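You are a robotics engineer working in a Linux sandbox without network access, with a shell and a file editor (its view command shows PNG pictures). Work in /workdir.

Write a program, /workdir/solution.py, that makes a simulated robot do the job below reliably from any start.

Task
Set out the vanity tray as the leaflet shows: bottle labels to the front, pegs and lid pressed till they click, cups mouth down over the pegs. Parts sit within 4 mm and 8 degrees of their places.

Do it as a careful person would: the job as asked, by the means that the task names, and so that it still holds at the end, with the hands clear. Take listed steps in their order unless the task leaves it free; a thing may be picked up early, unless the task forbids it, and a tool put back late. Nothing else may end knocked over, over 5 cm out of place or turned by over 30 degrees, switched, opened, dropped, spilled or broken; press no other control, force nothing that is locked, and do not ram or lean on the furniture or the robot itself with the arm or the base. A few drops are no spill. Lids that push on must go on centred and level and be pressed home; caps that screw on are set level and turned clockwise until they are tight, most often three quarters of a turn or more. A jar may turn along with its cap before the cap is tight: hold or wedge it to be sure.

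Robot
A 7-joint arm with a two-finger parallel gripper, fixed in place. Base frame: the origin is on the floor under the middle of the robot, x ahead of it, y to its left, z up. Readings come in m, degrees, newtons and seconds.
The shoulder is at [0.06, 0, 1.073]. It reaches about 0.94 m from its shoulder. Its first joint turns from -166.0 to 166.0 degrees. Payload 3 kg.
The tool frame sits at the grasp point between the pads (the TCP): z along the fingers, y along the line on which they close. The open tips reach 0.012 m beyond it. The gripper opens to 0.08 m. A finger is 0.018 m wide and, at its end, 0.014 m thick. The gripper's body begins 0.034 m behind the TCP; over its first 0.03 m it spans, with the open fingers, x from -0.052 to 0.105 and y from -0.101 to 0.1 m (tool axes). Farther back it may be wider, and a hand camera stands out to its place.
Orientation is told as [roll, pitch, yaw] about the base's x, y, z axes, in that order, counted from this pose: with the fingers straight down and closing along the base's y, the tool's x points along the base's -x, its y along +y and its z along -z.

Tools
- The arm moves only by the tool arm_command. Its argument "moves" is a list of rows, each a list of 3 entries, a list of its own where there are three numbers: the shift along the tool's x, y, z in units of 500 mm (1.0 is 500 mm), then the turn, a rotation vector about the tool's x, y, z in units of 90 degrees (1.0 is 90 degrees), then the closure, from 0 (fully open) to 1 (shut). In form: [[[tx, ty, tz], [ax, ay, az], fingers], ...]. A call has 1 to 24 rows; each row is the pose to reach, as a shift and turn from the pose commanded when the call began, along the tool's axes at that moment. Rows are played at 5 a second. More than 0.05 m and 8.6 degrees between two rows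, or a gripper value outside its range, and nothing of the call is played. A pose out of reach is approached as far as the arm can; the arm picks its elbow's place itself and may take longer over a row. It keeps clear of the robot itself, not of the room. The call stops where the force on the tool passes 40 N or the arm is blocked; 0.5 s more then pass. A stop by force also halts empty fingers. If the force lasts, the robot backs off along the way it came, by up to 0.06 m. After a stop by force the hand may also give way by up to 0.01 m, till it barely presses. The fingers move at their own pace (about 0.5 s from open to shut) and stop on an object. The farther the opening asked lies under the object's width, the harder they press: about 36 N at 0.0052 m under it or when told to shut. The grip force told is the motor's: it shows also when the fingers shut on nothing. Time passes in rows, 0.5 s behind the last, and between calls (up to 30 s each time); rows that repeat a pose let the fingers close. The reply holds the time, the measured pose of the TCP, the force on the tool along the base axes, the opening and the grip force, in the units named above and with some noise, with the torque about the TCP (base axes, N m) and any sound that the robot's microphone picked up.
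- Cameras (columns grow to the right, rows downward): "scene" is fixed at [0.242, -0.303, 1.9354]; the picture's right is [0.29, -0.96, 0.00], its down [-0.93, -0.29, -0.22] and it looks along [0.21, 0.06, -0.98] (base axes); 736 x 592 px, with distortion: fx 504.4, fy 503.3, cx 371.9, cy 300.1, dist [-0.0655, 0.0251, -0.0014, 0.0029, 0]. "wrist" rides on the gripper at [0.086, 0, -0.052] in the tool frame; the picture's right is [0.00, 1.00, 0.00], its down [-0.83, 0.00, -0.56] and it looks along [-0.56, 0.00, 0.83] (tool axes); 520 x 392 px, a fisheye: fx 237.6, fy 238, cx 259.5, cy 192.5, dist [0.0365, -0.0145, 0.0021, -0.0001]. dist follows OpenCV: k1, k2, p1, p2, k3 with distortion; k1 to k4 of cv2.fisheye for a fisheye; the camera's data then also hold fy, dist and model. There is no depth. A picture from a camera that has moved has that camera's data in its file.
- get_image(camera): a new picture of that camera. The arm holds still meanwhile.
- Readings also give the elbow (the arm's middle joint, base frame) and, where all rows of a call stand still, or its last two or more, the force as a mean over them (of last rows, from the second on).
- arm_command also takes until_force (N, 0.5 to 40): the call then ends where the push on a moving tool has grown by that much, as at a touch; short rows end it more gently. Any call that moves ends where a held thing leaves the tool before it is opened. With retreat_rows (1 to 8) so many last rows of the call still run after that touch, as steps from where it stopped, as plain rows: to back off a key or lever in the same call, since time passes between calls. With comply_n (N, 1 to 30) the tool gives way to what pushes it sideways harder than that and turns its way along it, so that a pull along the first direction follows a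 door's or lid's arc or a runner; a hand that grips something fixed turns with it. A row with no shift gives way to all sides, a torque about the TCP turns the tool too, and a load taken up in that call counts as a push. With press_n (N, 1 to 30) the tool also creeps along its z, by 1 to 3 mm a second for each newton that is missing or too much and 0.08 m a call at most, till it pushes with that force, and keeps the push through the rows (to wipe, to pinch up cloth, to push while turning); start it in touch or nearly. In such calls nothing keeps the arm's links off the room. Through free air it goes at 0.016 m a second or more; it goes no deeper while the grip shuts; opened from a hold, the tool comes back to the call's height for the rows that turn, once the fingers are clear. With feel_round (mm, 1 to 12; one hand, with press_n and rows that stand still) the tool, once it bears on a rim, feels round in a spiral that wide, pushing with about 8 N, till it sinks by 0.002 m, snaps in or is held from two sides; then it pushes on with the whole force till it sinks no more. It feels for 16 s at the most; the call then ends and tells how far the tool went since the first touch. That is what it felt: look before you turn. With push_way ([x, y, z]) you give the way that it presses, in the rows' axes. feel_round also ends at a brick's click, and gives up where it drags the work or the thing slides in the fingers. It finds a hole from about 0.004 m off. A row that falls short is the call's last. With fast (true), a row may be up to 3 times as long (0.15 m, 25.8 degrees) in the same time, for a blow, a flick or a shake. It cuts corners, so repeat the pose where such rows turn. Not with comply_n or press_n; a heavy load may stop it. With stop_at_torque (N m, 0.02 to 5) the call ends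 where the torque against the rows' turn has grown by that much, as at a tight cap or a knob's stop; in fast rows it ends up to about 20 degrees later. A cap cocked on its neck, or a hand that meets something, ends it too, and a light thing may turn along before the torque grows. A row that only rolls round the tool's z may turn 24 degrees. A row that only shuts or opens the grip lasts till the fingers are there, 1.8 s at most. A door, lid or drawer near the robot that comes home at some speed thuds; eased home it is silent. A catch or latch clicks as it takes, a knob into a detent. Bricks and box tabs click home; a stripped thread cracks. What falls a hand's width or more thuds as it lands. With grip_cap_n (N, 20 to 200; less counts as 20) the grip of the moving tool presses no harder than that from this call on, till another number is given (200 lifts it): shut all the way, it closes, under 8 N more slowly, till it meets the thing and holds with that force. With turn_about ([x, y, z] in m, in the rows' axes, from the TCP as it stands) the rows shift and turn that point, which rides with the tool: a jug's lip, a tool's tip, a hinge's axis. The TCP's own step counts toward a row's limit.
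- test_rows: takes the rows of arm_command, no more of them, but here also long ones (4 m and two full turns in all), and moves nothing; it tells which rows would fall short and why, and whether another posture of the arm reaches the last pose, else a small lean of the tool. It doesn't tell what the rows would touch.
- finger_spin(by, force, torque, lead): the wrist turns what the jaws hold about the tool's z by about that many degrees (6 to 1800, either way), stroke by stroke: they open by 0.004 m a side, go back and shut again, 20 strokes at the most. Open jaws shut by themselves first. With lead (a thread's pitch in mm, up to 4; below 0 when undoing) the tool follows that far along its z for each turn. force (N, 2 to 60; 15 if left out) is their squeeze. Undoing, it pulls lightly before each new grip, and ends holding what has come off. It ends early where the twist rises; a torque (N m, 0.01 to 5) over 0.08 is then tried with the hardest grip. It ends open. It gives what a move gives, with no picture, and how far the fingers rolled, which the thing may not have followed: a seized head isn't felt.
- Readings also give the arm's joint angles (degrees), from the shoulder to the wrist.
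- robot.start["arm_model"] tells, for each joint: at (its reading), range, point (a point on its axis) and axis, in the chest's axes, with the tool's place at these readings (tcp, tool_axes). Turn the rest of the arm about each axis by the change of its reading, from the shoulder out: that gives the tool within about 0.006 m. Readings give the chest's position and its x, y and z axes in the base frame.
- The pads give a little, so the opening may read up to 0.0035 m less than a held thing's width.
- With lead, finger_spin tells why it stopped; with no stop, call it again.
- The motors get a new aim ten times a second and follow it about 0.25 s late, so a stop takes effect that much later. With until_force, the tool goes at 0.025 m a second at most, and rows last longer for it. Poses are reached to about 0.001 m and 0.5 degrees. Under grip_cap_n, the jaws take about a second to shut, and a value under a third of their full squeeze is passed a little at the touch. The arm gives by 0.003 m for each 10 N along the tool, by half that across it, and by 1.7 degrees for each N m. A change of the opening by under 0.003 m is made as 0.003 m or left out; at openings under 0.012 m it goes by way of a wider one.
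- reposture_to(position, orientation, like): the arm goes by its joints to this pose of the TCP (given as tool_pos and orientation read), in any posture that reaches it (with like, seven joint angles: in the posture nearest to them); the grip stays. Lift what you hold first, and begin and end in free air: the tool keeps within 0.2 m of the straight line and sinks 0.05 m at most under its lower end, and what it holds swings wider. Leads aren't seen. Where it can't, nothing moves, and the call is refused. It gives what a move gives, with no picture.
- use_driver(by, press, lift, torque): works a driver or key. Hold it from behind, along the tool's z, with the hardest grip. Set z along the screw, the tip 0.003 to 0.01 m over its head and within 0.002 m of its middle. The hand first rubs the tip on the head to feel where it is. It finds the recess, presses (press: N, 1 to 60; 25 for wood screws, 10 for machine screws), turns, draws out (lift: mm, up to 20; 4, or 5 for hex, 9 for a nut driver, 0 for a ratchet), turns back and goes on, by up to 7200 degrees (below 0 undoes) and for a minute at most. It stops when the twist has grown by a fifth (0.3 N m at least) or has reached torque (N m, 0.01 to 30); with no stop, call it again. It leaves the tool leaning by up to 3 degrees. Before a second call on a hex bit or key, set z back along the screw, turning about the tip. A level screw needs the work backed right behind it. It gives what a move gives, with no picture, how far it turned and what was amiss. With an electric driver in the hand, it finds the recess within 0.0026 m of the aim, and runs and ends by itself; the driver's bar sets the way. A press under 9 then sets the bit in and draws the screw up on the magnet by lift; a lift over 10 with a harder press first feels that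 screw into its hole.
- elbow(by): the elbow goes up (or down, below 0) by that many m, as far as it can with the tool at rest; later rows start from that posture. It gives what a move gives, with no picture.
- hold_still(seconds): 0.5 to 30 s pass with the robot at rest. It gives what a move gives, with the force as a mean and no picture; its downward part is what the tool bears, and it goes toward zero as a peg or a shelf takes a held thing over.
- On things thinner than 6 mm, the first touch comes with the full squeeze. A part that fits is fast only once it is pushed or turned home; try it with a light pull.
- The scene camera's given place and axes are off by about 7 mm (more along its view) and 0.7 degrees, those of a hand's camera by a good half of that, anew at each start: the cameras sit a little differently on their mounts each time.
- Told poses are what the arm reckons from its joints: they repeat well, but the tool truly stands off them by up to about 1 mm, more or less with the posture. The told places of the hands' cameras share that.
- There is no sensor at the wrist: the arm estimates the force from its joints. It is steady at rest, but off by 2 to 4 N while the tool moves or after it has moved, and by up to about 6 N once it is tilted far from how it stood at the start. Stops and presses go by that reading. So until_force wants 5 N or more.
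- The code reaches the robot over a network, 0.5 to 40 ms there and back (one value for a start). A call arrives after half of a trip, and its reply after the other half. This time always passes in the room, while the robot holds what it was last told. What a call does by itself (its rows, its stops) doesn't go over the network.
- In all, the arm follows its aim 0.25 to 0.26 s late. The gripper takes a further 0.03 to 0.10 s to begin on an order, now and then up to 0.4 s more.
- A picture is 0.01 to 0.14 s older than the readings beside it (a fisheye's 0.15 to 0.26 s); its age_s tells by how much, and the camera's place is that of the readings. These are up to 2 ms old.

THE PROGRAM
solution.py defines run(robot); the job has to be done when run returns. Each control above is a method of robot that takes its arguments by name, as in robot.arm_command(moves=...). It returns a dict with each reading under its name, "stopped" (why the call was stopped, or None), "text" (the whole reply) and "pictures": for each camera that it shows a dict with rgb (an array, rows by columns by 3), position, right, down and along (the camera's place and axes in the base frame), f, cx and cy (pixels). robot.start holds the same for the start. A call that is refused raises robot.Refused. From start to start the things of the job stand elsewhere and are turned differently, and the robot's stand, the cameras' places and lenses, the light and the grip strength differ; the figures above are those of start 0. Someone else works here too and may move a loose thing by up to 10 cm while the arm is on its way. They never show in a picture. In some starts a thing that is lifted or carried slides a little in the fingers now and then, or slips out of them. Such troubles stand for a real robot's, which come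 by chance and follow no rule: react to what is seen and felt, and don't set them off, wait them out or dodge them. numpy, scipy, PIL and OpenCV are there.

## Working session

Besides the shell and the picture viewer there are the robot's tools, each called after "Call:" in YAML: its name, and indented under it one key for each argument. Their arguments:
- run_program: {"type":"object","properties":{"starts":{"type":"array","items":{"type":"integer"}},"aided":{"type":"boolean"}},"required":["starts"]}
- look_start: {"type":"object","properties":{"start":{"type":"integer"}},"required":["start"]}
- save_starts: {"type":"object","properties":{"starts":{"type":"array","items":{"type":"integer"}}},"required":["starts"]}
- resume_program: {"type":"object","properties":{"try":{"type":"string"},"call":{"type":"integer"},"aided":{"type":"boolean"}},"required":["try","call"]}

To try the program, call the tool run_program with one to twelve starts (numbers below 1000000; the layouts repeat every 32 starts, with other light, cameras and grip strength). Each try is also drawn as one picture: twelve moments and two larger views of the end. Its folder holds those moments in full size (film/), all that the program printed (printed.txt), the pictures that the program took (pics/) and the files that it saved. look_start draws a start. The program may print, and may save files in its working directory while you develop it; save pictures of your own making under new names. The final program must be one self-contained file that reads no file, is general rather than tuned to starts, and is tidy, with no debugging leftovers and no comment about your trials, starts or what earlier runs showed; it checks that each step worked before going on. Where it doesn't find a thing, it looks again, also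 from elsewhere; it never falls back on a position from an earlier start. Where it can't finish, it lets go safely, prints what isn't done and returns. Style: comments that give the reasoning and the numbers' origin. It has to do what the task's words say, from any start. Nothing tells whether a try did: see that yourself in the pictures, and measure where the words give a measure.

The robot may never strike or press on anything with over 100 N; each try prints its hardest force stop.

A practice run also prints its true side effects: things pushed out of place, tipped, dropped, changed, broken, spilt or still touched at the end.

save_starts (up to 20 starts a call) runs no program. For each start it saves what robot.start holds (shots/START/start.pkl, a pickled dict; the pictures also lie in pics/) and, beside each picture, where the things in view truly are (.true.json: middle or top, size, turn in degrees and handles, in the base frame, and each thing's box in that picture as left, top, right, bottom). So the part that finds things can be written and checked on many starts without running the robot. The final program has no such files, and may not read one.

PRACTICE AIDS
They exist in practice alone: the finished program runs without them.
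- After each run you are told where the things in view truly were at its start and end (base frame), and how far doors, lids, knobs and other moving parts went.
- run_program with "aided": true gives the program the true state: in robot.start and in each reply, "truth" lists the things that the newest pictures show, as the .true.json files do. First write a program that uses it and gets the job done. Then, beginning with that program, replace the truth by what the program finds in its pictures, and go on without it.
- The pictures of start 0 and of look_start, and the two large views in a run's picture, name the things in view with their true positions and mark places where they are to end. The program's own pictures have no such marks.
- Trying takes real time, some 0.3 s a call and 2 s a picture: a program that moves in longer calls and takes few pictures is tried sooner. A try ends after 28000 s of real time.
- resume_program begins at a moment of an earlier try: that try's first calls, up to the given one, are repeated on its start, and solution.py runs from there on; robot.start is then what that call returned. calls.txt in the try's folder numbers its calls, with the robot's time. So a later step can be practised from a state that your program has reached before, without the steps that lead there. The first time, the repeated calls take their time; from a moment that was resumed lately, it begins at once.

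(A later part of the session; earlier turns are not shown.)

```bash
cd /workdir && cat src/e_arm.py src/f_plan.py
```

```text
# ----------------------------------------------------------------------------------------------
# The arm
# ----------------------------------------------------------------------------------------------

FINGERS_DOWN = np.diag([-1.0, 1.0, -1.0])   # the tool's axes at orientation [0, 0, 0]
FULL_OPENING = 0.08
# The open pads' black faces on the camera's side, as measured: the middle of their tips, and their span.
PAD_TIPS, PAD_SPAN = np.array([9, 0, 8.35]) * MM, 97.4 * MM
STRETCHED = 27 * DEG    # joint 4 where upper arm and forearm are in line
SWIVEL = 0.25           # the elbow's readiness to swing aside, which it must near a straight wrist


class Trouble(Exception):
    """A step did not go as planned; whoever asked for it looks again and tries anew."""


def tool_axes(yaw, tilt=0.0, roll=0.0):
    """Fingers down, then tilted so that the hand leans to its camera's side, then turned by yaw."""
    return Rotation.from_euler("xyz", [roll, -tilt, yaw]).as_matrix() @ FINGERS_DOWN


def tool_angles(T):
    roll, pitch, yaw = Rotation.from_matrix(T[:3, :3] @ FINGERS_DOWN).as_euler("xyz")
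    return np.array([yaw, -pitch, roll])


def finger_shape(opening):
    """Both fingers in the tool frame: pads with straight backs, on links that slant outwards."""
    shape, half = Shape(), opening / MM / 2
    for side in (-1, 1):
        def section(inner, outer, z, width=18.0):
            return rectangle(width, outer - inner, z, y=side * (half + (inner + outer) / 2))
        shape.solid(section(0, 14, 12), section(0, 15, -7))
        shape.solid(section(0, 15, -7), section(12, 26, -22, 21))
        shape.solid(section(12, 26, -22, 21), section(12, 26, -34, 21))
    return shape


def hand_shape(spare=0.0):
    """The hand without its fingers in the tool frame, larger by spare (mm) on all sides."""
    def section(x0, x1, width, z):
        return rectangle(x1 - x0 + 2 * spare, width + 2 * spare, z + spare, x=(x0 + x1) / 2)
    shape = Shape()
    shape.solid(section(-21, 21, 204, -34), section(-32, 32, 204, -100))    # body
    shape.solid(section(-52, 0, 36, -45), section(-52, 0, 36, -100))        # box on its back
    shape.solid(section(66, 108, 36, -38), section(66, 108, 36, -90))       # camera
    shape.solid(section(20, 80, 24, -62), section(20, 80, 24, -100))        # its bracket
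    shape.solid(section(-45, 45, 200, -100), section(-45, 45, 200, -150))   # flange, grip, cable
    return shape.solid(circle(46 + spare, -150, sides=12), circle(46 + spare, -290, sides=12))


# What of the hand its own camera sees: the underside of the body.
PALM = Shape().solid(rectangle(46, 204, -34), rectangle(50, 204, -60))


def place_by_pads(views):
    """The camera's place in the tool frame, from how the wide open pads look to it."""
    def end_of_black(start, way):
        line = (start + np.outer(np.arange(0, 12, 0.05), way)) * MM
        grey = np.median([view.sample(view.project(transform(view.tool, line))[0]).mean(1) for view in views], 0)
        return line[gaussian_filter1d(grey, 8, order=1).argmax()]

    left, right = (end_of_black((9, 43 * side, 0), (0, side, 0))[1] for side in (-1, 1))
    tip = np.mean([end_of_black((9, 45 * side, 3), (0, 0, 1))[2] for side in (-1, 1)])
    eye = transform(inverse(views[0].tool), views[0].eye)
    return PAD_TIPS + (eye - (PAD_TIPS[0], (left + right) / 2, tip)) * PAD_SPAN / (right - left)


class Chain:
    """The arm's kinematics, for many poses at once, with the elbow up (joint 3 near zero)."""

    def __init__(self, start):
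        model, chest = start["arm_model"], np.array(start["chest position"])
        self.at = np.radians(model["at"])
        self.low, self.high = np.radians(model["range"]).T
        self.points = np.array(model["point"]) + chest
        self.axes = unit(np.array(model["axis"], float))
        self.tool = pose(np.array(model["tcp"]) + chest, np.array(model["tool_axes"]).T)
        self.shoulder = self.points[1]

    def forward(self, joints):
        """Tool positions and axes, and a point on each joint's axis with its direction."""
        R, t = np.tile(np.eye(3), (len(joints), 1, 1)), np.zeros((len(joints), 3))
        points, axes = [], []
        for point, axis, angle in zip(self.points, self.axes, (joints - self.at).T):
            points.append(R @ point + t)
            axes.append(R @ axis)
            R = R @ Rotation.from_rotvec(np.outer(angle, axis)).as_matrix()
            t = points[-1] - R @ point
        return R @ self.tool[:3, 3] + t, R @ self.tool[:3, :3], np.stack(points, 1), np.stack(axes, 1)

    def polar(self, positions):
        x, y = (positions[..., i] - self.shoulder[i] for i in (0, 1))
        return np.arctan2(y, x), np.hypot(x, y)

    def solve(self, tools):
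        """Joint angles for these tool poses, and which of them are reached with room to spare."""
        bearing = self.polar(tools[:, :3, 3])[0]
        joints = np.tile(np.radians([0, 20, 0, 110, 0, 50, 0.0]), (len(tools), 1))
        joints[:, 0] = bearing
        joints[:, 6] = bearing - np.arctan2(-tools[:, 0, 1], tools[:, 1, 1])
        miss, busy = np.zeros(len(tools)), np.arange(len(tools))
        for _ in range(40):
            position, R, points, axes = self.forward(joints[busy])
            turn = Rotation.from_matrix(tools[busy, :3, :3] @ R.transpose(0, 2, 1)).as_rotvec()
            error = np.hstack([tools[busy, :3, 3] - position, 0.3 * turn])
            miss[busy] = np.linalg.norm(error, axis=1)
            J = np.concatenate([np.cross(axes, position[:, None] - points), 0.3 * axes], 2)
            J[:, 2] *= SWIVEL
            damped = J.transpose(0, 2, 1) @ J + (2e-5 + 0.01 * miss[busy, None, None]) * np.eye(6)
            step = (J @ np.linalg.solve(damped, error[..., None]))[..., 0]
            step[:, 2] *= SWIVEL
            joints[busy] += step / np.maximum(1, np.abs(step).max(1) / 0.4)[:, None]
            joints[busy, 3] = joints[busy, 3].clip(STRETCHED + 3 * DEG, None)
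            busy = busy[miss[busy] > 0.3 * MM]
            if not len(busy):
                break
        middle = (self.low + self.high) / 2
        joints = middle + wrap(joints - middle)
        room = np.minimum(joints - self.low, self.high - joints)
        return joints, (miss < 0.5 * MM) & (room.min(1) > 4 * DEG) & (room[:, 6] > 10 * DEG)

    def wrist_points(self, joints):
        """Points on the underside of the wrist housing and the forearm, taken as a row of balls."""
        _, _, points, axes = self.forward(joints)
        ball = np.vstack([circle(np.cos(a), -np.sin(a), sides=n)
                          for a, n in ((0, 12), (0.6, 10), (1.1, 6), (np.pi / 2, 1))])
        # How far back along the forearm, how far to its side, and the radius (m).
        balls = [(0, -0.01, 0.054), (0, 0.04, 0.056), (0, 0.085, 0.056), (0.06, 0.09, 0.045),
                 (0.13, 0.07, 0.045), (0.2, 0.02, 0.06), (0.27, 0, 0.062)]
        return np.concatenate([(points[:, 5] - back * axes[:, 4] + side * axes[:, 5])[:, None]
                               + radius * ball for back, side, radius in balls], 1)


class Arm:
    """Moves the tool through poses given in the base frame, and takes the hand's pictures."""

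    def __init__(self, robot):
        self.robot = robot
        self.chain = Chain(robot.start)
        self.state = robot.start
        self.opening = self.width       # what the fingers are asked for with the next rows
        self.aimed = self.tool          # the commanded pose, from which the next rows count
        self.clicked = False
        told = robot.start["pictures"]["wrist"]
        axes = Rotation.from_matrix(np.transpose([told["right"], told["down"], told["along"]]))
        self.mount = inverse(self.tool) @ pose(told["position"], axes.as_matrix())

    @property
    def tool(self):
        roll, pitch, yaw = np.radians(self.state["orientation"])
        return pose(self.state["tool_pos"], tool_axes(yaw, -pitch, roll))

    @property
    def joints(self):
        return np.radians(self.state["joint angles"])

    @property
    def width(self):
        return self.state["width"]

    @property
    def alarmed(self):
        """Whether the last call ended because the fingers felt nothing between them any more."""
        return "left the tool" in (self.state["stopped"] or "")

    def look(self):
        # The camera's told pose and the tool's disagree by a millimetre or two. It is the tool
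        # that has to get somewhere, so the camera's pose is reckoned from the tool's.
        picture = self.robot.get_image(camera="wrist")["pictures"]["wrist"]
        return View(picture, self.tool, self.mount, self.width)

    def raised(self, height):
        return shifted(self.aimed, height * UP)

    def command(self, poses, **options):
        """Plays one row for each pose; tells whether it got to the last one unstopped."""
        closure = float(np.clip(1 - self.opening / FULL_OPENING, 0, 1))
        steps = [inverse(self.aimed) @ T for T in poses]
        self.state = self.robot.arm_command(moves=[
            [(T[:3, 3] / 0.5).tolist(), (Rotation.from_matrix(T[:3, :3]).as_rotvec() / (90 * DEG)).tolist(), closure]
            for T in steps], **options)
        self.clicked |= any(sound in str(self.state.get("heard")) for sound in ("snap", "click"))
        stop, tool = self.state["stopped"] or "", self.tool
        # No reading tells the commanded pose, and the joints stick, so that the measured one strays
        # from it by some tenths of a millimetre. It is reckoned from both: the longer the move,
        # the less the rows are to be trusted.
        reckoned, trust = poses[-1], 0.75 - np.linalg.norm(steps[-1][:3, 3]) / 0.2
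        if "on the row's line" in stop:
            line = [between(A, B, share) for A, B in zip([self.aimed] + poses, poses) for share in np.linspace(0, 1, 9)]
            reckoned = min(line, key=lambda T: np.linalg.norm(T[:3, 3] - tool[:3, 3]))
        elif stop or gap(tool, reckoned)[0] > 2 * MM:
            trust = 0
        self.aimed = between(tool, reckoned, max(trust, 0))
        distance, angle = gap(tool, poses[-1])
        return not stop and distance < 8 * MM and angle < 3 * DEG

    def follow(self, poses, stride=0.045, **options):
        """Goes straight from pose to pose; tells whether it got to the last one unstopped."""
        path = []
        for A, B in zip([self.aimed] + poses, poses):
            distance, angle = gap(A, B)
            count = int(max(distance / stride, angle / (8.1 * DEG))) + 1
            path += [between(A, B, share) for share in np.arange(1, count + 1) / count]
        path.append(path[-1])   # a still row, so that the next picture, which is old, shows no motion
        return all(self.command(path[first:first + 24], **options) for first in range(0, len(path), 24))

    def set_opening(self, opening, **options):
        self.opening = opening
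        self.command([self.aimed] * 2, **options)

    def feel_round(self, force, spiral):
        """Feels round on a rim for the hole, and then presses straight down."""
        self.command([self.aimed] * 24, press_n=force, feel_round=spiral, push_way=(-self.aimed[2, :3]).tolist())

    def rest(self, seconds):
        self.state = self.robot.hold_still(seconds=seconds)

    def drifted(self):
        """The posture that the plans assume here, if the arm has drifted far from it."""
        joints, reached = self.chain.solve(self.tool[None])
        return joints[0] if reached[0] and np.abs(joints[0] - self.joints).max() > 20 * DEG else None

    def raise_elbow(self):
        """Mends the posture with the tool at rest."""
        if abs(self.joints[2]) > 15 * DEG and self.drifted() is not None:
            try:
                self.state = self.robot.elbow(by=0.3)
                self.aimed = self.tool
            except self.robot.Refused:
                pass    # it is as high as it gets

    def tidy_posture(self):
        """Mends the posture by way of the joints, which takes free air all round."""
        joints = self.drifted()
        if joints is not None:
            try:
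                self.state = self.robot.reposture_to(
                    position=self.state["tool_pos"], orientation=self.state["orientation"],
                    like=np.degrees(joints).tolist())
                self.aimed = self.tool
            except self.robot.Refused:
                pass    # the posture that it has reaches this pose as well


# ----------------------------------------------------------------------------------------------
# Keeping clear of things
# ----------------------------------------------------------------------------------------------

HAND_SKIN = hand_shape(spare=3).skin(9 * MM)
FINGER_SKIN = finger_shape(2 * MM).skin(4 * MM)


def gripper_skin(opening):
    spread = np.sign(FINGER_SKIN) * [0, opening / 2 - MM, 0]
    return np.vstack([HAND_SKIN, FINGER_SKIN + spread])


class Terrain:
    """The height of whatever stands on the counter. The hand only ever goes up and down between
    things, so a pose is free, with the whole way down to it, if the hand stays over this surface."""

    CELL = 2 * MM
    ORIGIN = np.array([-0.4, -1.2])
    MARGINS = (2, 4, 8, 14, 24)     # mm to the side

    def __init__(self, things, floor):
        self.height = np.full((900, 1200), floor, np.float32)
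        for shape, T in things:
            corners = transform(T, shape.corners())
            (i0, j0), (i1, j1) = self.cells(corners.min(0) - 2 * MM), self.cells(corners.max(0) + 4 * MM)
            i, j = np.mgrid[i0:i1, j0:j1]
            top = corners[:, 2].max() + 0.01
            sky = np.stack([i * self.CELL + self.ORIGIN[0], j * self.CELL + self.ORIGIN[1],
                            np.full(i.shape, top)], -1).reshape(-1, 3)
            drop = shape.entry(transform(inverse(T), sky), transform(inverse(T), sky - UP), 0.5 * MM)
            self.height[i0:i1, j0:j1] = np.maximum(self.height[i0:i1, j0:j1], top - drop.reshape(i.shape))
        self.widened = {}

    def cells(self, points):
        index = np.rint((points[..., :2] - self.ORIGIN) / self.CELL).astype(int)
        return index[..., 0].clip(0, 899), index[..., 1].clip(0, 1199)

    def headroom(self, points, margin):
        """For each set of points: how far it is above everything within margin (mm) of it."""
        if margin not in self.widened:
            disc = cv2.getStructuringElement(cv2.MORPH_ELLIPSE, (margin + 1, margin + 1))
            self.widened[margin] = cv2.dilate(self.height, disc)
        return (points[..., 2] - self.widened[margin][self.cells(points)]).min(-1)

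    def margin(self, points):
        """For each set of points: the widest of the margins (mm) that it keeps, or 0."""
        kept, free = np.zeros(len(points)), np.arange(len(points))
        for margin in self.MARGINS:
            free = free[self.headroom(points[free], margin) > 0.5 * MM]
            kept[free] = margin
        return kept


def carried(tools, points):
    """Points of the tool frame, for each of many tool poses."""
    return points @ tools[:, :3, :3].transpose(0, 2, 1) + tools[:, None, :3, 3]


def plan_route(chain, terrain, start, joints, goal, skin, lowest=0.0):
    """Tool poses from start to goal that keep the skin points over everything, or None.

    The tool swings round the shoulder, so that the first joint does most of the work. Where that
    is out of reach, it is first drawn in to where the arm is most nimble, and turned there."""
    end_joints, reached = chain.solve(goal[None])
    if not reached[0]:
        return None
    a, b = (np.array([*chain.polar(T[:3, 3]), T[2, 3], *tool_angles(T)]) for T in (start, goal))
    # Of the two ways round, take the one that the last joint's range allows.
    turn = (b[0] - a[0]) - (end_joints[0, 6] - joints[6])
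    b[3] = a[3] + turn + wrap(b[3] - a[3] - turn)
    for radius in (None, 0.62, 0.5, 0.7):
        stations = [a, b]
        if radius:
            stations[1:1] = [np.array([s[0], radius, *s[2:]]) for s in (a, b)]
        course = [a]
        for p, q in zip(stations, stations[1:]):
            length = np.hypot((q[0] - p[0]) * max(p[1], q[1]), q[1] - p[1])
            rows = int(max(length / 0.043, np.linalg.norm(q[3:] - p[3:]) / (7.8 * DEG))) + 1
            course += list(np.linspace(p, q, 3 * rows + 1)[1:])     # three checks to a row
        tools = np.array([pose([chain.shoulder[0] + r * np.cos(bearing),
                                chain.shoulder[1] + r * np.sin(bearing), z], tool_axes(*angles))
                          for bearing, r, z, *angles in course])
        short = 0.025 - terrain.headroom(carried(tools, skin), 24)
        for _ in range(3):
            need = np.maximum(tools[:, 2, 3] + short, max(min(a[2], b[2]), lowest))
            need[[0, -1]] = np.maximum(need[[0, -1]], [a[2], b[2]])
            need = cv2.dilate(need[None], np.ones((1, 7)))[0]
            # Up once and down once, and no higher than it takes.
            tools[:, 2, 3] = np.minimum(np.maximum.accumulate(need),
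                                        np.maximum.accumulate(need[::-1])[::-1])
            way, reached = chain.solve(tools)
            short = np.maximum(0.01 - terrain.headroom(chain.wrist_points(way), 14), 0)
            if short.max() < MM:
                break
        if reached[3:].all() and short.max() < MM and np.abs(np.diff(way[3:, 6])).max(initial=0) < 1:
            # The arm lags behind its rows; it waits a row at either corner, so as not to cut it.
            return [tools[0], *tools[::3], tools[-1], goal]
    return None


# ----------------------------------------------------------------------------------------------
# Choosing grips
# ----------------------------------------------------------------------------------------------

@dataclass(eq=False)
class Grip:
    tool: np.ndarray    # in the part's frame
    hold: Hold
    cost: float

    @property
    def opening(self):
        return (self.hold.width + 2 * self.hold.spare) * MM


@cache
def grips_of(kind):
    grips = []
    for hold in kind.holds:
        for tilt in np.radians(hold.tilts):
            # The tips end 12 mm beyond the TCP and are 18 mm wide.
            z = hold.tips + 12 * np.cos(tilt) + 9 * abs(np.sin(tilt))
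            for off in {0, -hold.slack, hold.slack}:
                grips += [Grip(upright(hold.x * MM, 0, z * MM, yaw * DEG) @ pose((off * MM, 0, 0), tool_axes(0, tilt)),
                               hold, hold.cost + abs(tilt / (18 * DEG)) ** 1.5 + 2 * bool(off))
                          for yaw in hold.yaws]
    return grips


@dataclass
class Move:
    """One carry: into the part's seat, or else aside."""
    cost: float
    thing: Thing = None
    grip: Grip = None
    place: Place = None


NO_MOVE = Move(np.inf)


class Planner:
    """Weighs the ways in which one part can be taken and set down. A cost of 1 is about as bad as
    a hand tilted by 18 degrees or passing within 8 mm of something."""

    CROWDING = {24: 0, 14: 0.3, 8: 1, 4: 2.5, 2: 6, 0: np.inf}  # the cost of each margin (mm)

    def __init__(self, chain, world, thing, ignore=()):
        self.chain, self.world, self.thing = chain, world, thing
        self.terrain = world.terrain(thing, *ignore)
        self.grips = [grip for grip in grips_of(thing.kind) if grip not in thing.failed]
        self.seats = [seat.pose for seat in world.seats(thing)]

    def costs(self, grips, poses):
        """How awkward each grip is with the part at each pose; inf where it can't be done."""
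        costs = np.full((len(grips), len(poses)), np.inf)
        tools = (np.array(poses) @ np.reshape([grip.tool for grip in grips], (-1, 1, 4, 4))).reshape(-1, 4, 4)
        openings = np.repeat([grip.opening for grip in grips], len(poses))
        for opening in set(openings):
            # Round parts bring the hand to the same pose in many ways.
            index = np.flatnonzero(openings == opening)
            _, first, same = np.unique(tools[index].round(4) + 0.0, axis=0,
                                       return_index=True, return_inverse=True)
            batches = np.array_split(tools[index[first]], len(first) // 200 + 1)
            costs.flat[index] = np.concatenate([self.tool_costs(b, opening) for b in batches])[same.ravel()]
        return costs

    def tool_costs(self, tools, opening):
        margins = self.terrain.margin(carried(tools, gripper_skin(opening)))
        costs = np.array([self.CROWDING[margin] for margin in margins], float)
        free = np.flatnonzero(np.isfinite(costs))
        if len(free):
            joints, reached = self.chain.solve(tools[free])
            reached &= self.chain.solve(tools[free] + pose(0.05 * UP) - np.eye(4))[1]     # to lift it
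            wrist = self.chain.wrist_points(joints)
            costs[free[~reached | (self.terrain.headroom(wrist, 8) < 4 * MM)]] = np.inf
            # Corrections need room in the joints: mind a nearly stretched or tightly folded elbow.
            elbow = joints[:, 3] / DEG
            costs[free] += (np.maximum(0, 52 - elbow) / 9) ** 2 + np.maximum(0, elbow - 150) / 4
        return costs

    def own_costs(self, T):
        """Each grip's own cost; inf if with the part at T the hand would meet the part itself."""
        itself = Terrain([(self.thing.kind.shape, T)], 0)
        return np.array([grip.cost if itself.headroom(transform(T @ grip.tool, gripper_skin(grip.opening)), 2) > 0
                         else np.inf for grip in self.grips])

    @cached_property
    def taking(self):
        return self.costs(self.grips, [self.thing.pose])[:, 0] + self.own_costs(self.thing.pose)

    @cached_property
    def seating(self):
        costs = np.full((len(self.grips), len(self.seats)), np.inf)
        final = np.flatnonzero([grip.hold.final for grip in self.grips])
        costs[final] = self.costs([self.grips[i] for i in final], self.seats)
        return costs

    def load(self, grip):
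        """The skin of the hand with the part in it."""
        part = transform(inverse(grip.tool), self.thing.kind.shape.skin(7 * MM))
        return np.vstack([gripper_skin(grip.opening), part])

    def cheapest(self, costs, grips, goals):
        """Of a table of costs by grip and goal, the least one for which there is a way, too."""
        for i, j in np.stack(np.unravel_index(costs.argsort(None, kind="stable")[:12], costs.shape), 1):
            start, goal = self.thing.pose @ grips[i].tool, goals[j] @ grips[i].tool
            if np.isfinite(costs[i, j]) and plan_route(self.chain, self.terrain, start, self.chain.solve(start[None])[0][0],
                                                       goal, self.load(grips[i])):
                return costs[i, j], grips[i], j
        return np.inf, None, 0

    def direct(self):
        cost, grip, j = self.cheapest(self.taking[:, None] + self.seating, self.grips, self.seats)
        return Move(cost, self.thing, grip, self.world.seats(self.thing)[j])

    def aside(self, places):
        """To one of these places, turned so that the part can be seated from there."""
        if not self.thing.kind.stands or not len(places):
            return NO_MOVE
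        spots = [upright(*place, self.world.counter, yaw) for place in places for yaw in np.arange(12) * 30 * DEG]
        onward = self.seating.min(1) + self.own_costs(spots[0])
        first, second = self.taking.argsort()[:8], onward.argsort()[:8]
        # If the seat is hemmed in for now, any turn will do.
        later = np.minimum((self.costs([self.grips[i] for i in second], spots) + onward[second, None]).min(0), 20)
        grips = [self.grips[i] for i in first]
        cost, grip, j = self.cheapest(self.taking[first, None] + self.costs(grips, spots) + later, grips, spots)
        # What comes in a holder stands on the counter only just.
        return Move(cost + 4 * bool(self.thing.home), self.thing, grip, Place(spots[j]))

    def free_places(self, shun=()):
        """Roomy places within easy reach, where the counter is sure to be: amid the things as found."""
        size = np.linalg.norm(self.thing.kind.shape.corners()[:, :2], axis=1).max()
        places = np.mgrid[-0.2:1:0.015, -1:1:0.015].reshape(2, -1).T
        places = places[self.world.extent.find_simplex(places) >= 0]
        low, tall = (cv2.distanceTransform((self.terrain.height < self.world.counter + height).astype(np.uint8),
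                                           cv2.DIST_L2, 3)[self.terrain.cells(places)] * Terrain.CELL
                     for height in (2 * MM, 40 * MM))
        merit = np.minimum(tall, 0.12) - 0.5 * np.maximum(np.abs(self.chain.polar(places)[1] - 0.57) - 0.1, 0)
        for point in shun:
            merit -= np.maximum(0.22 - np.linalg.norm(places - point[:2], axis=1), 0)
        merit[low < size + 12 * MM] = -np.inf
        chosen = []
        while len(chosen) < 4 and np.isfinite(merit.max()):
            chosen.append(places[merit.argmax()])
            merit[np.linalg.norm(places - chosen[-1], axis=1) < 0.09] = -np.inf
        return chosen

    def ease(self):
        return self.taking.min() + self.seating.min()


def next_move(chain, world, thing):
    """The next carry on the way to having this part seated: straight there if that is easy enough,
    else to a place where it can be taken anew, or else of another part that is in the way."""
    planner = Planner(chain, world, thing)
    move = planner.direct()
    if move.cost < 8:
        return move
    if np.isfinite(planner.ease()):
        aside = planner.aside(planner.free_places())
        move = aside if aside.cost + 4 < move.cost else move
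    if move.cost < 14:
        return move
    ends = [thing.pose[:3, 3], planner.seats[0][:3, 3]]
    loose = [other for other in world.things.values() if other is not thing and other.seat
             and other.pose is not None and not other.seated and other.kind.stands]
    # Imagine all loose parts gone, then put back those that do no harm, the farthest first.
    loose.sort(key=lambda other: -np.linalg.norm(other.pose[:3, 3] - ends, axis=1).min())
    limit = Planner(chain, world, thing, loose).ease() + 3
    for other in list(loose) if planner.ease() > limit else []:
        rest = [each for each in loose if each is not other]
        if Planner(chain, world, thing, rest).ease() <= limit:
            loose = rest
    for other in reversed(loose) if planner.ease() > limit else []:
        clearing = Planner(chain, world, other)
        cleared = clearing.aside(clearing.free_places(shun=ends))
        if np.isfinite(cleared.cost):
            return cleared
    return move
```

```bash
cd /workdir && sed -n 1,290p src/g_job.py
```

```text
# ----------------------------------------------------------------------------------------------
# The job
# ----------------------------------------------------------------------------------------------

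@dataclass
class Load:
    """The part in the fingers."""
    thing: Thing
    grip: Grip
    pose: np.ndarray    # in the tool frame
    width: float        # the opening that was read once it was gripped
    origin: Place
    taken_at: np.ndarray

    def skin(self):
        return transform(self.pose, self.thing.kind.shape.skin(7 * MM))

    def as_seen(self, step):
        """Its pose in the tool frame after a shift and a turn, and wider between the pads by a share."""
        squash = (self.width / MM + 1) / self.grip.hold.width if self.thing.kind.dent else 1
        return stepped(step) @ np.diag([1, squash + step[6], 1, 1]) @ self.pose

    def fit(self, views, others, reaches, start=(0, 0, 0), slack=1.0):
        """Fits it to pictures: (support, pose). It starts so far (mm) along the pads and down
        between them, and turned by so many degrees."""
        kind = self.thing.kind
        along, sink, turn = start
        start = np.array([*(along * MM * np.eye(3)[0] - sink * MM * views[0].tool[2, :3]), 0, turn * DEG, 0, 0])
        # The pads give a little. What is held by one end droops, and what came out of a holder may
        # have leant in it. Rounded edges make it look narrower, which must not pass for distance.
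        sigma = [0.8 * MM * slack, 0.4 * MM, 0.6 * MM * slack, (1 if self.grip.hold.x else 0.3) * DEG,
                 (0.8 if self.thing.home else 0.4) * DEG * slack, 0.3 * DEG,
                 (2 if kind.dent else 0.5) * MM / np.ptp(transform(self.pose, kind.shape.corners())[:, 1])]
        fit = fit_edges(kind.shape, lambda step: [(view, view.camera, view.tool @ self.as_seen(start + step))
                                                  for view in views], sigma, reaches, others)
        return fit.support, stepped(start + fit.step) @ self.pose

    def fit_slid(self, views, others, alongs=(0,), sinks=(0,), turns=(0,), slack=3):
        """The best fit among these ways in which it can have slid between the pads."""
        return max((self.fit(views, others, (4, 3, 2, 2), start, slack) for start in product(alongs, sinks, turns)),
                   key=lambda fit: fit[0])


SINKS = range(0, 24, 4)     # mm; a part that has slid farther is no longer between the pads


class Job:
    def __init__(self, robot):
        self.arm = Arm(robot)
        self.world = World()
        self.load = None
        self.astray = []        # things that are not where they were thought to be
        self.cleared = []       # things that only seemed so, for the way the hand looked at them

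    # Getting about ---------------------------------------------------------------------------

    def check_load(self, look=False):
        """Raises trouble if the fingers have lost their load."""
        arm, load = self.arm, self.load
        if load is None:
            return
        if load.thing.kind.dent:    # so light a grip hardly shows in the readings
            there = not (look or arm.alarmed) or load.fit_slid([arm.look()], self.world.obstacles(), sinks=SINKS)[0] > 0.35
        else:
            there = arm.width > 0.6 * load.width and arm.state["gripper_force"] > 5
        if not there:
            # It has fallen to the counter, or on to what stands there, somewhere under the hand.
            T = arm.tool @ load.pose
            self.world.put(load.thing, upright(*T[:2, 3], self.world.counter, yaw_of(T)))
            self.load = self.world.carried = None
            self.astray.append(load.thing)
            raise Trouble(f"the {load.thing.name} slipped out of the fingers")

    def move(self, poses, **options):
        arm = self.arm
        for _ in range(3):
            arrived = arm.follow(poses, **options)
            self.check_load()
            if arrived:
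                return
            if arm.state["stopped"] and not arm.alarmed:
                break
            poses = poses[np.argmin([gap(arm.tool, T)[0] for T in poses]):]
        raise Trouble(f"the arm did not get there ({arm.state['stopped'] or 'out of reach'})")

    def route(self, goal):
        """A way to the goal. A load is carried low, so as not to fall far. The empty hand goes high
        if it can, over things that someone may have moved meanwhile."""
        arm, terrain = self.arm, self.world.terrain()
        skin = gripper_skin(max(arm.width, arm.opening))
        if self.load:
            return plan_route(arm.chain, terrain, arm.tool, arm.joints, goal, np.vstack([skin, self.load.skin()]))
        return (plan_route(arm.chain, terrain, arm.tool, arm.joints, goal, skin, goal[2, 3])
                or plan_route(arm.chain, terrain, arm.tool, arm.joints, goal, skin))

    def travel(self, goal):
        route = self.route(goal)
        if route is None:
            raise Trouble("there is no way to get there")
        self.move(route)

    def fly(self, position, yaw, tilt):
        """Takes a picture from high over everything; yaw counts from the bearing."""
        arm = self.arm
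        bearing, radius = arm.chain.polar(np.array(position))
        for radius in np.clip(radius, 0.40, 0.74) + np.array([0, -0.05, 0.05, -0.1, 0.1, -0.16]):
            place = arm.chain.shoulder[:2] + radius * np.array([np.cos(bearing), np.sin(bearing)])
            route = self.route(pose([*place, position[2]], tool_axes(bearing + yaw * DEG, tilt * DEG)))
            if route:
                arm.follow(route)
                arm.tidy_posture()
                break
        return arm.look()

    def lower(self, goal, marks=(), force=6):
        """Goes straight down to the goal till it touches; tells how far it stopped short.

        A stop takes effect a quarter of a second late, so it crawls near the marks: the heights
        over the goal at which a touch is to be expected."""
        arm, marks = self.arm, list(marks)
        for _ in range(5):
            before, heights = arm.tool, [max(arm.aimed[2, 3] - goal[2, 3], MM)]
            while heights[-1] > 0:
                near = any(-3 * MM < heights[-1] - mark < 6 * MM for mark in marks)
                heights.append(max(heights[-1] - (1.2 if near else 4) * MM, 0))
            arrived = arm.follow([shifted(goal, height * UP) for height in heights[1:]], until_force=force)
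            self.check_load()
            # The force reading jumps by some newtons as the arm sets off, so a stop is a touch
            # only if a second try gets no farther.
            if arrived or before[2, 3] - arm.tool[2, 3] < 0.8 * MM:
                break
            marks.append(arm.tool[2, 3] - goal[2, 3])
        return arm.tool[2, 3] - goal[2, 3]

    # Surveying -------------------------------------------------------------------------------

    def find_tray(self):
        self.arm.follow([self.arm.raised(1.12 - self.arm.tool[2, 3])])
        tray = self.world.tray
        for bearing in np.radians([20, -20, 55, -55, 0]):
            out = np.array([np.cos(bearing), np.sin(bearing)])
            view = self.fly((*(self.arm.chain.shoulder[:2] + 0.52 * out), 1.14), 0, -10)
            search = Search([view], upright(*0.5 * out, COUNTER, bearing), (1.0, 1.2), 5 * MM)
            for T in search.candidates(tray, 3):
                T, fit = fit_pose(TRAY.shape, T, [view], [0.01, 0.01, 0.01, 0.01, 0.01, 0.05], (5, 3, 2))
                if fit.support > 0.6 and fit.count > 250:
                    tray.pose = upright(*T[:2, 3], COUNTER, yaw_of(T))
                    return view
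        raise Trouble("the tray is nowhere to be seen")

    def calibrate(self, views, doubt):
        """Finds how the hand camera really sits, and the tray, from pictures taken all round it.
        The camera is turned about the pads, and shifted by about doubt at most."""
        def placing(step):
            mount = pose(PAD_TIPS) @ stepped(step) @ pose(-PAD_TIPS) @ self.arm.mount
            return [(view, view.tool @ mount, nudged(start, step[6:])) for view in views]

        start = self.world.tray.pose
        sigma = [doubt] * 3 + [0.5 * DEG] * 3 + [0.01, 0.01, 2 * MM, 0, 0, 2 * DEG]     # the tray lies flat
        fit = fit_edges(TRAY.shape, placing, sigma, (12, 9, 6, 4, 3, 2, 2))
        for view, camera, tray in placing(fit.step):
            view.camera = camera
        self.arm.mount = inverse(view.tool) @ camera
        self.world.tray.pose, self.world.counter = tray, tray[2, 3]
        note("calibrated", round(fit.support, 3), 1000 * (place_by_pads(views) - self.arm.mount[:3, 3]))

    def sweep(self, turn=0, height=0.34):
        """Pictures of the counter all round the tray."""
        stations = [(0.44, 0, 175, -22), (0.22, 0.02, 175, -22), (-0.2, 0.1, 175, -22), (-0.42, 0.08, 175, -22),
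                    (-0.44, -0.12, 0, -15), (-0.22, -0.16, 0, -15), (0.2, -0.16, 0, -15), (0.44, -0.14, 0, -15)]
        return [self.fly(transform(self.world.tray.pose, (x, y, height)), yaw + turn, tilt)
                for x, y, yaw, tilt in stations]

    def survey(self):
        world = self.world
        views = [self.find_tray()]
        over = transform(world.tray.pose, (0, -0.04, 0.29))
        views += [self.fly(over, yaw, tilt) for yaw, tilt in ((-85, 0), (0, 18), (0, -25), (90, 0), (175, 0))]
        self.calibrate(views, 5 * MM)
        # From afar a shift of the camera looks much like a turn; the pads, close by, tell them apart.
        self.arm.mount[:3, 3] = place_by_pads(views)
        self.calibrate(views, 0)
        views += self.sweep()
        world.take_stock(views)
        if len(world.standing()) < len(world.things):
            world.take_stock(views + self.sweep(turn=-80, height=0.31))
        world.extent = Delaunay([thing.pose[:2, 3] for thing in world.standing()])

    def seek(self, thing):
        """Looks for a thing that is not where it was: near there from several sides, then all over."""
        world, views = self.world, []
        for yaw in (0, 180, 90, -90) if thing.pose is not None else ():
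            views.append(self.fly((*thing.pose[:2, 3], world.counter + 0.29), yaw, -22))
            if len(views) > 1 and world.relocate(thing, views):
                return True
        last, thing.pose, thing.label, thing.host = thing.pose, None, 0, None
        world.take_stock(views + self.sweep(turn=-40, height=0.31))
        if thing.pose is None:
            thing.pose = last   # whatever is there now stays an obstacle
            return False
        return True

    # Taking ----------------------------------------------------------------------------------

    def over(self, thing, tool, room=0.018):
        """The tool raised till all of the hand is so far over the thing's top."""
        top = transform(thing.pose, thing.kind.shape.corners())[:, 2].max()
        lowest = transform(tool, gripper_skin(self.arm.opening))[:, 2].min()
        return shifted(tool, max(top + room - lowest, 0.02) * UP)

    def approach(self, move):
        """Comes down over the part; tells whether all is still as the move was planned for."""
        thing, world, arm, planned = move.thing, self.world, self.arm, move.thing.pose
        arm.opening = move.grip.opening
        hover = self.over(thing, planned @ move.grip.tool)
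        high = shifted(hover, max(world.counter + 0.24 - hover[2, 3], 0.03) * UP)
        views = []
        if self.route(high):
            self.travel(high)
            arm.raise_elbow()
            views.append(arm.look())
            loose = [other for other in world.standing(*self.cleared) if not other.host]
            self.astray += world.missing(loose, views[0])
            if self.astray:
                return False
        self.travel(hover)
        views.append(arm.look())
        # It may have been moved since the first picture.
        latest = world.refine(thing, thing.pose, views[-1:])[1]
        note(f"  latest {latest:.2f}")
        if latest < FOUND and not thing.host and thing not in self.cleared:
            self.astray.append(thing)
            return False
        doubt = 3 * MM
        if thing.kind is SIGN and thing.host:   # edge on it shows little; its slot tells more
            T, rating = world.refine(thing.host, thing.host.pose, views)
            note(f"  holder {rating:.2f}", 1000 * (T[:3, 3] - thing.host.pose[:3, 3]))
            if rating > FOUND:
                world.put(thing.host, T)
                doubt = 0.2 * MM
        T, rating = world.refine(thing, thing.pose, views, doubt)
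        note(f"  hover {rating:.2f}", 1000 * (T[:3, 3] - planned[:3, 3]), round(wrap(yaw_of(T) - yaw_of(planned)) / DEG, 1))
        if len(thing.kind.alike) > 1:
            turned = [T @ upright(0, 0, 0, turn * DEG) for turn in thing.kind.alike]
            counts = [sum(view.confirms(thing.kind.shape, each, world.obstacles(thing)) for view in views)
                      for each in turned]
            note(f"  alike {counts[0]:.0f} {max(counts):.0f} {np.median(counts):.0f}", thing.kind.alike[np.argmax(counts)])
            if max(counts) > counts[0] + 8:
                T, rating = world.refine(thing, turned[np.argmax(counts)], views)
        if rating < FOUND:
            self.astray.append(thing)
            return False
        world.put(thing, T)
        if thing.kind is BOTTLE:
            face_label(thing, views, world.obstacles(thing))
        distance, angle = gap(planned, thing.pose)
        return distance < 4 * MM and angle < 9 * DEG

    def take(self, move):
        thing, arm, grip, kind = move.thing, self.arm, move.grip, move.thing.kind
        tool = thing.pose @ grip.tool
        self.move([shifted(tool, (arm.tool[2, 3] - tool[2, 3]) * UP)])
        if self.lower(tool, force=8) > 3 * MM:
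            raise Trouble("the hand met something on its way down")
        if kind.dent:
            # The fingers overshoot on a soft wall and come back; the wall takes a second to follow.
            for _ in range(2):
                arm.set_opening((grip.hold.width - kind.dent) * MM)
                arm.rest(1)
        else:
            arm.set_opening(0, grip_cap_n=kind.squeeze)
            # The pads give, and so the opening reads up to 3.5 mm under the width.
            if not max(grip.hold.width - 5, 1) < arm.width / MM < grip.hold.width + 3:
                raise Trouble(f"the fingers did not close on the {thing.name}")
        origin = Place(thing.pose) if thing.host is None else Place(inverse(thing.host.pose) @ thing.pose, thing.host, 0.03)
        # The pads have centred and squared it. Along them it is off by what the hand was off.
        miss = inverse(arm.tool) @ tool
        held = stepped([miss[0, 3], 0, miss[2, 3], 0, miss[0, 2], 0]) @ inverse(grip.tool)
        self.load = load = Load(thing, grip, held, arm.width, origin, arm.tool)
        self.world.carried, thing.host, thing.seated = thing, None, False
        # A wide search would take one face of the thin sign for the other.
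        before = load.pose
        views, others = [arm.look()], self.world.obstacles()
        support, held = load.fit(views, others, (2, 2, 2) if kind is SIGN else (4, 3, 2, 2))
        rival, other = load.fit_slid(views, others, alongs=(-2.5, 2.5), slack=1)
        load.pose = other if rival > support + 0.15 and kind is not SIGN else held
        note(f"  closed w{arm.width * 1000:.1f} f{arm.state['gripper_force']} s{support:.2f} r{rival:.2f}", 1000 * (load.pose - before)[:3, 3])
```

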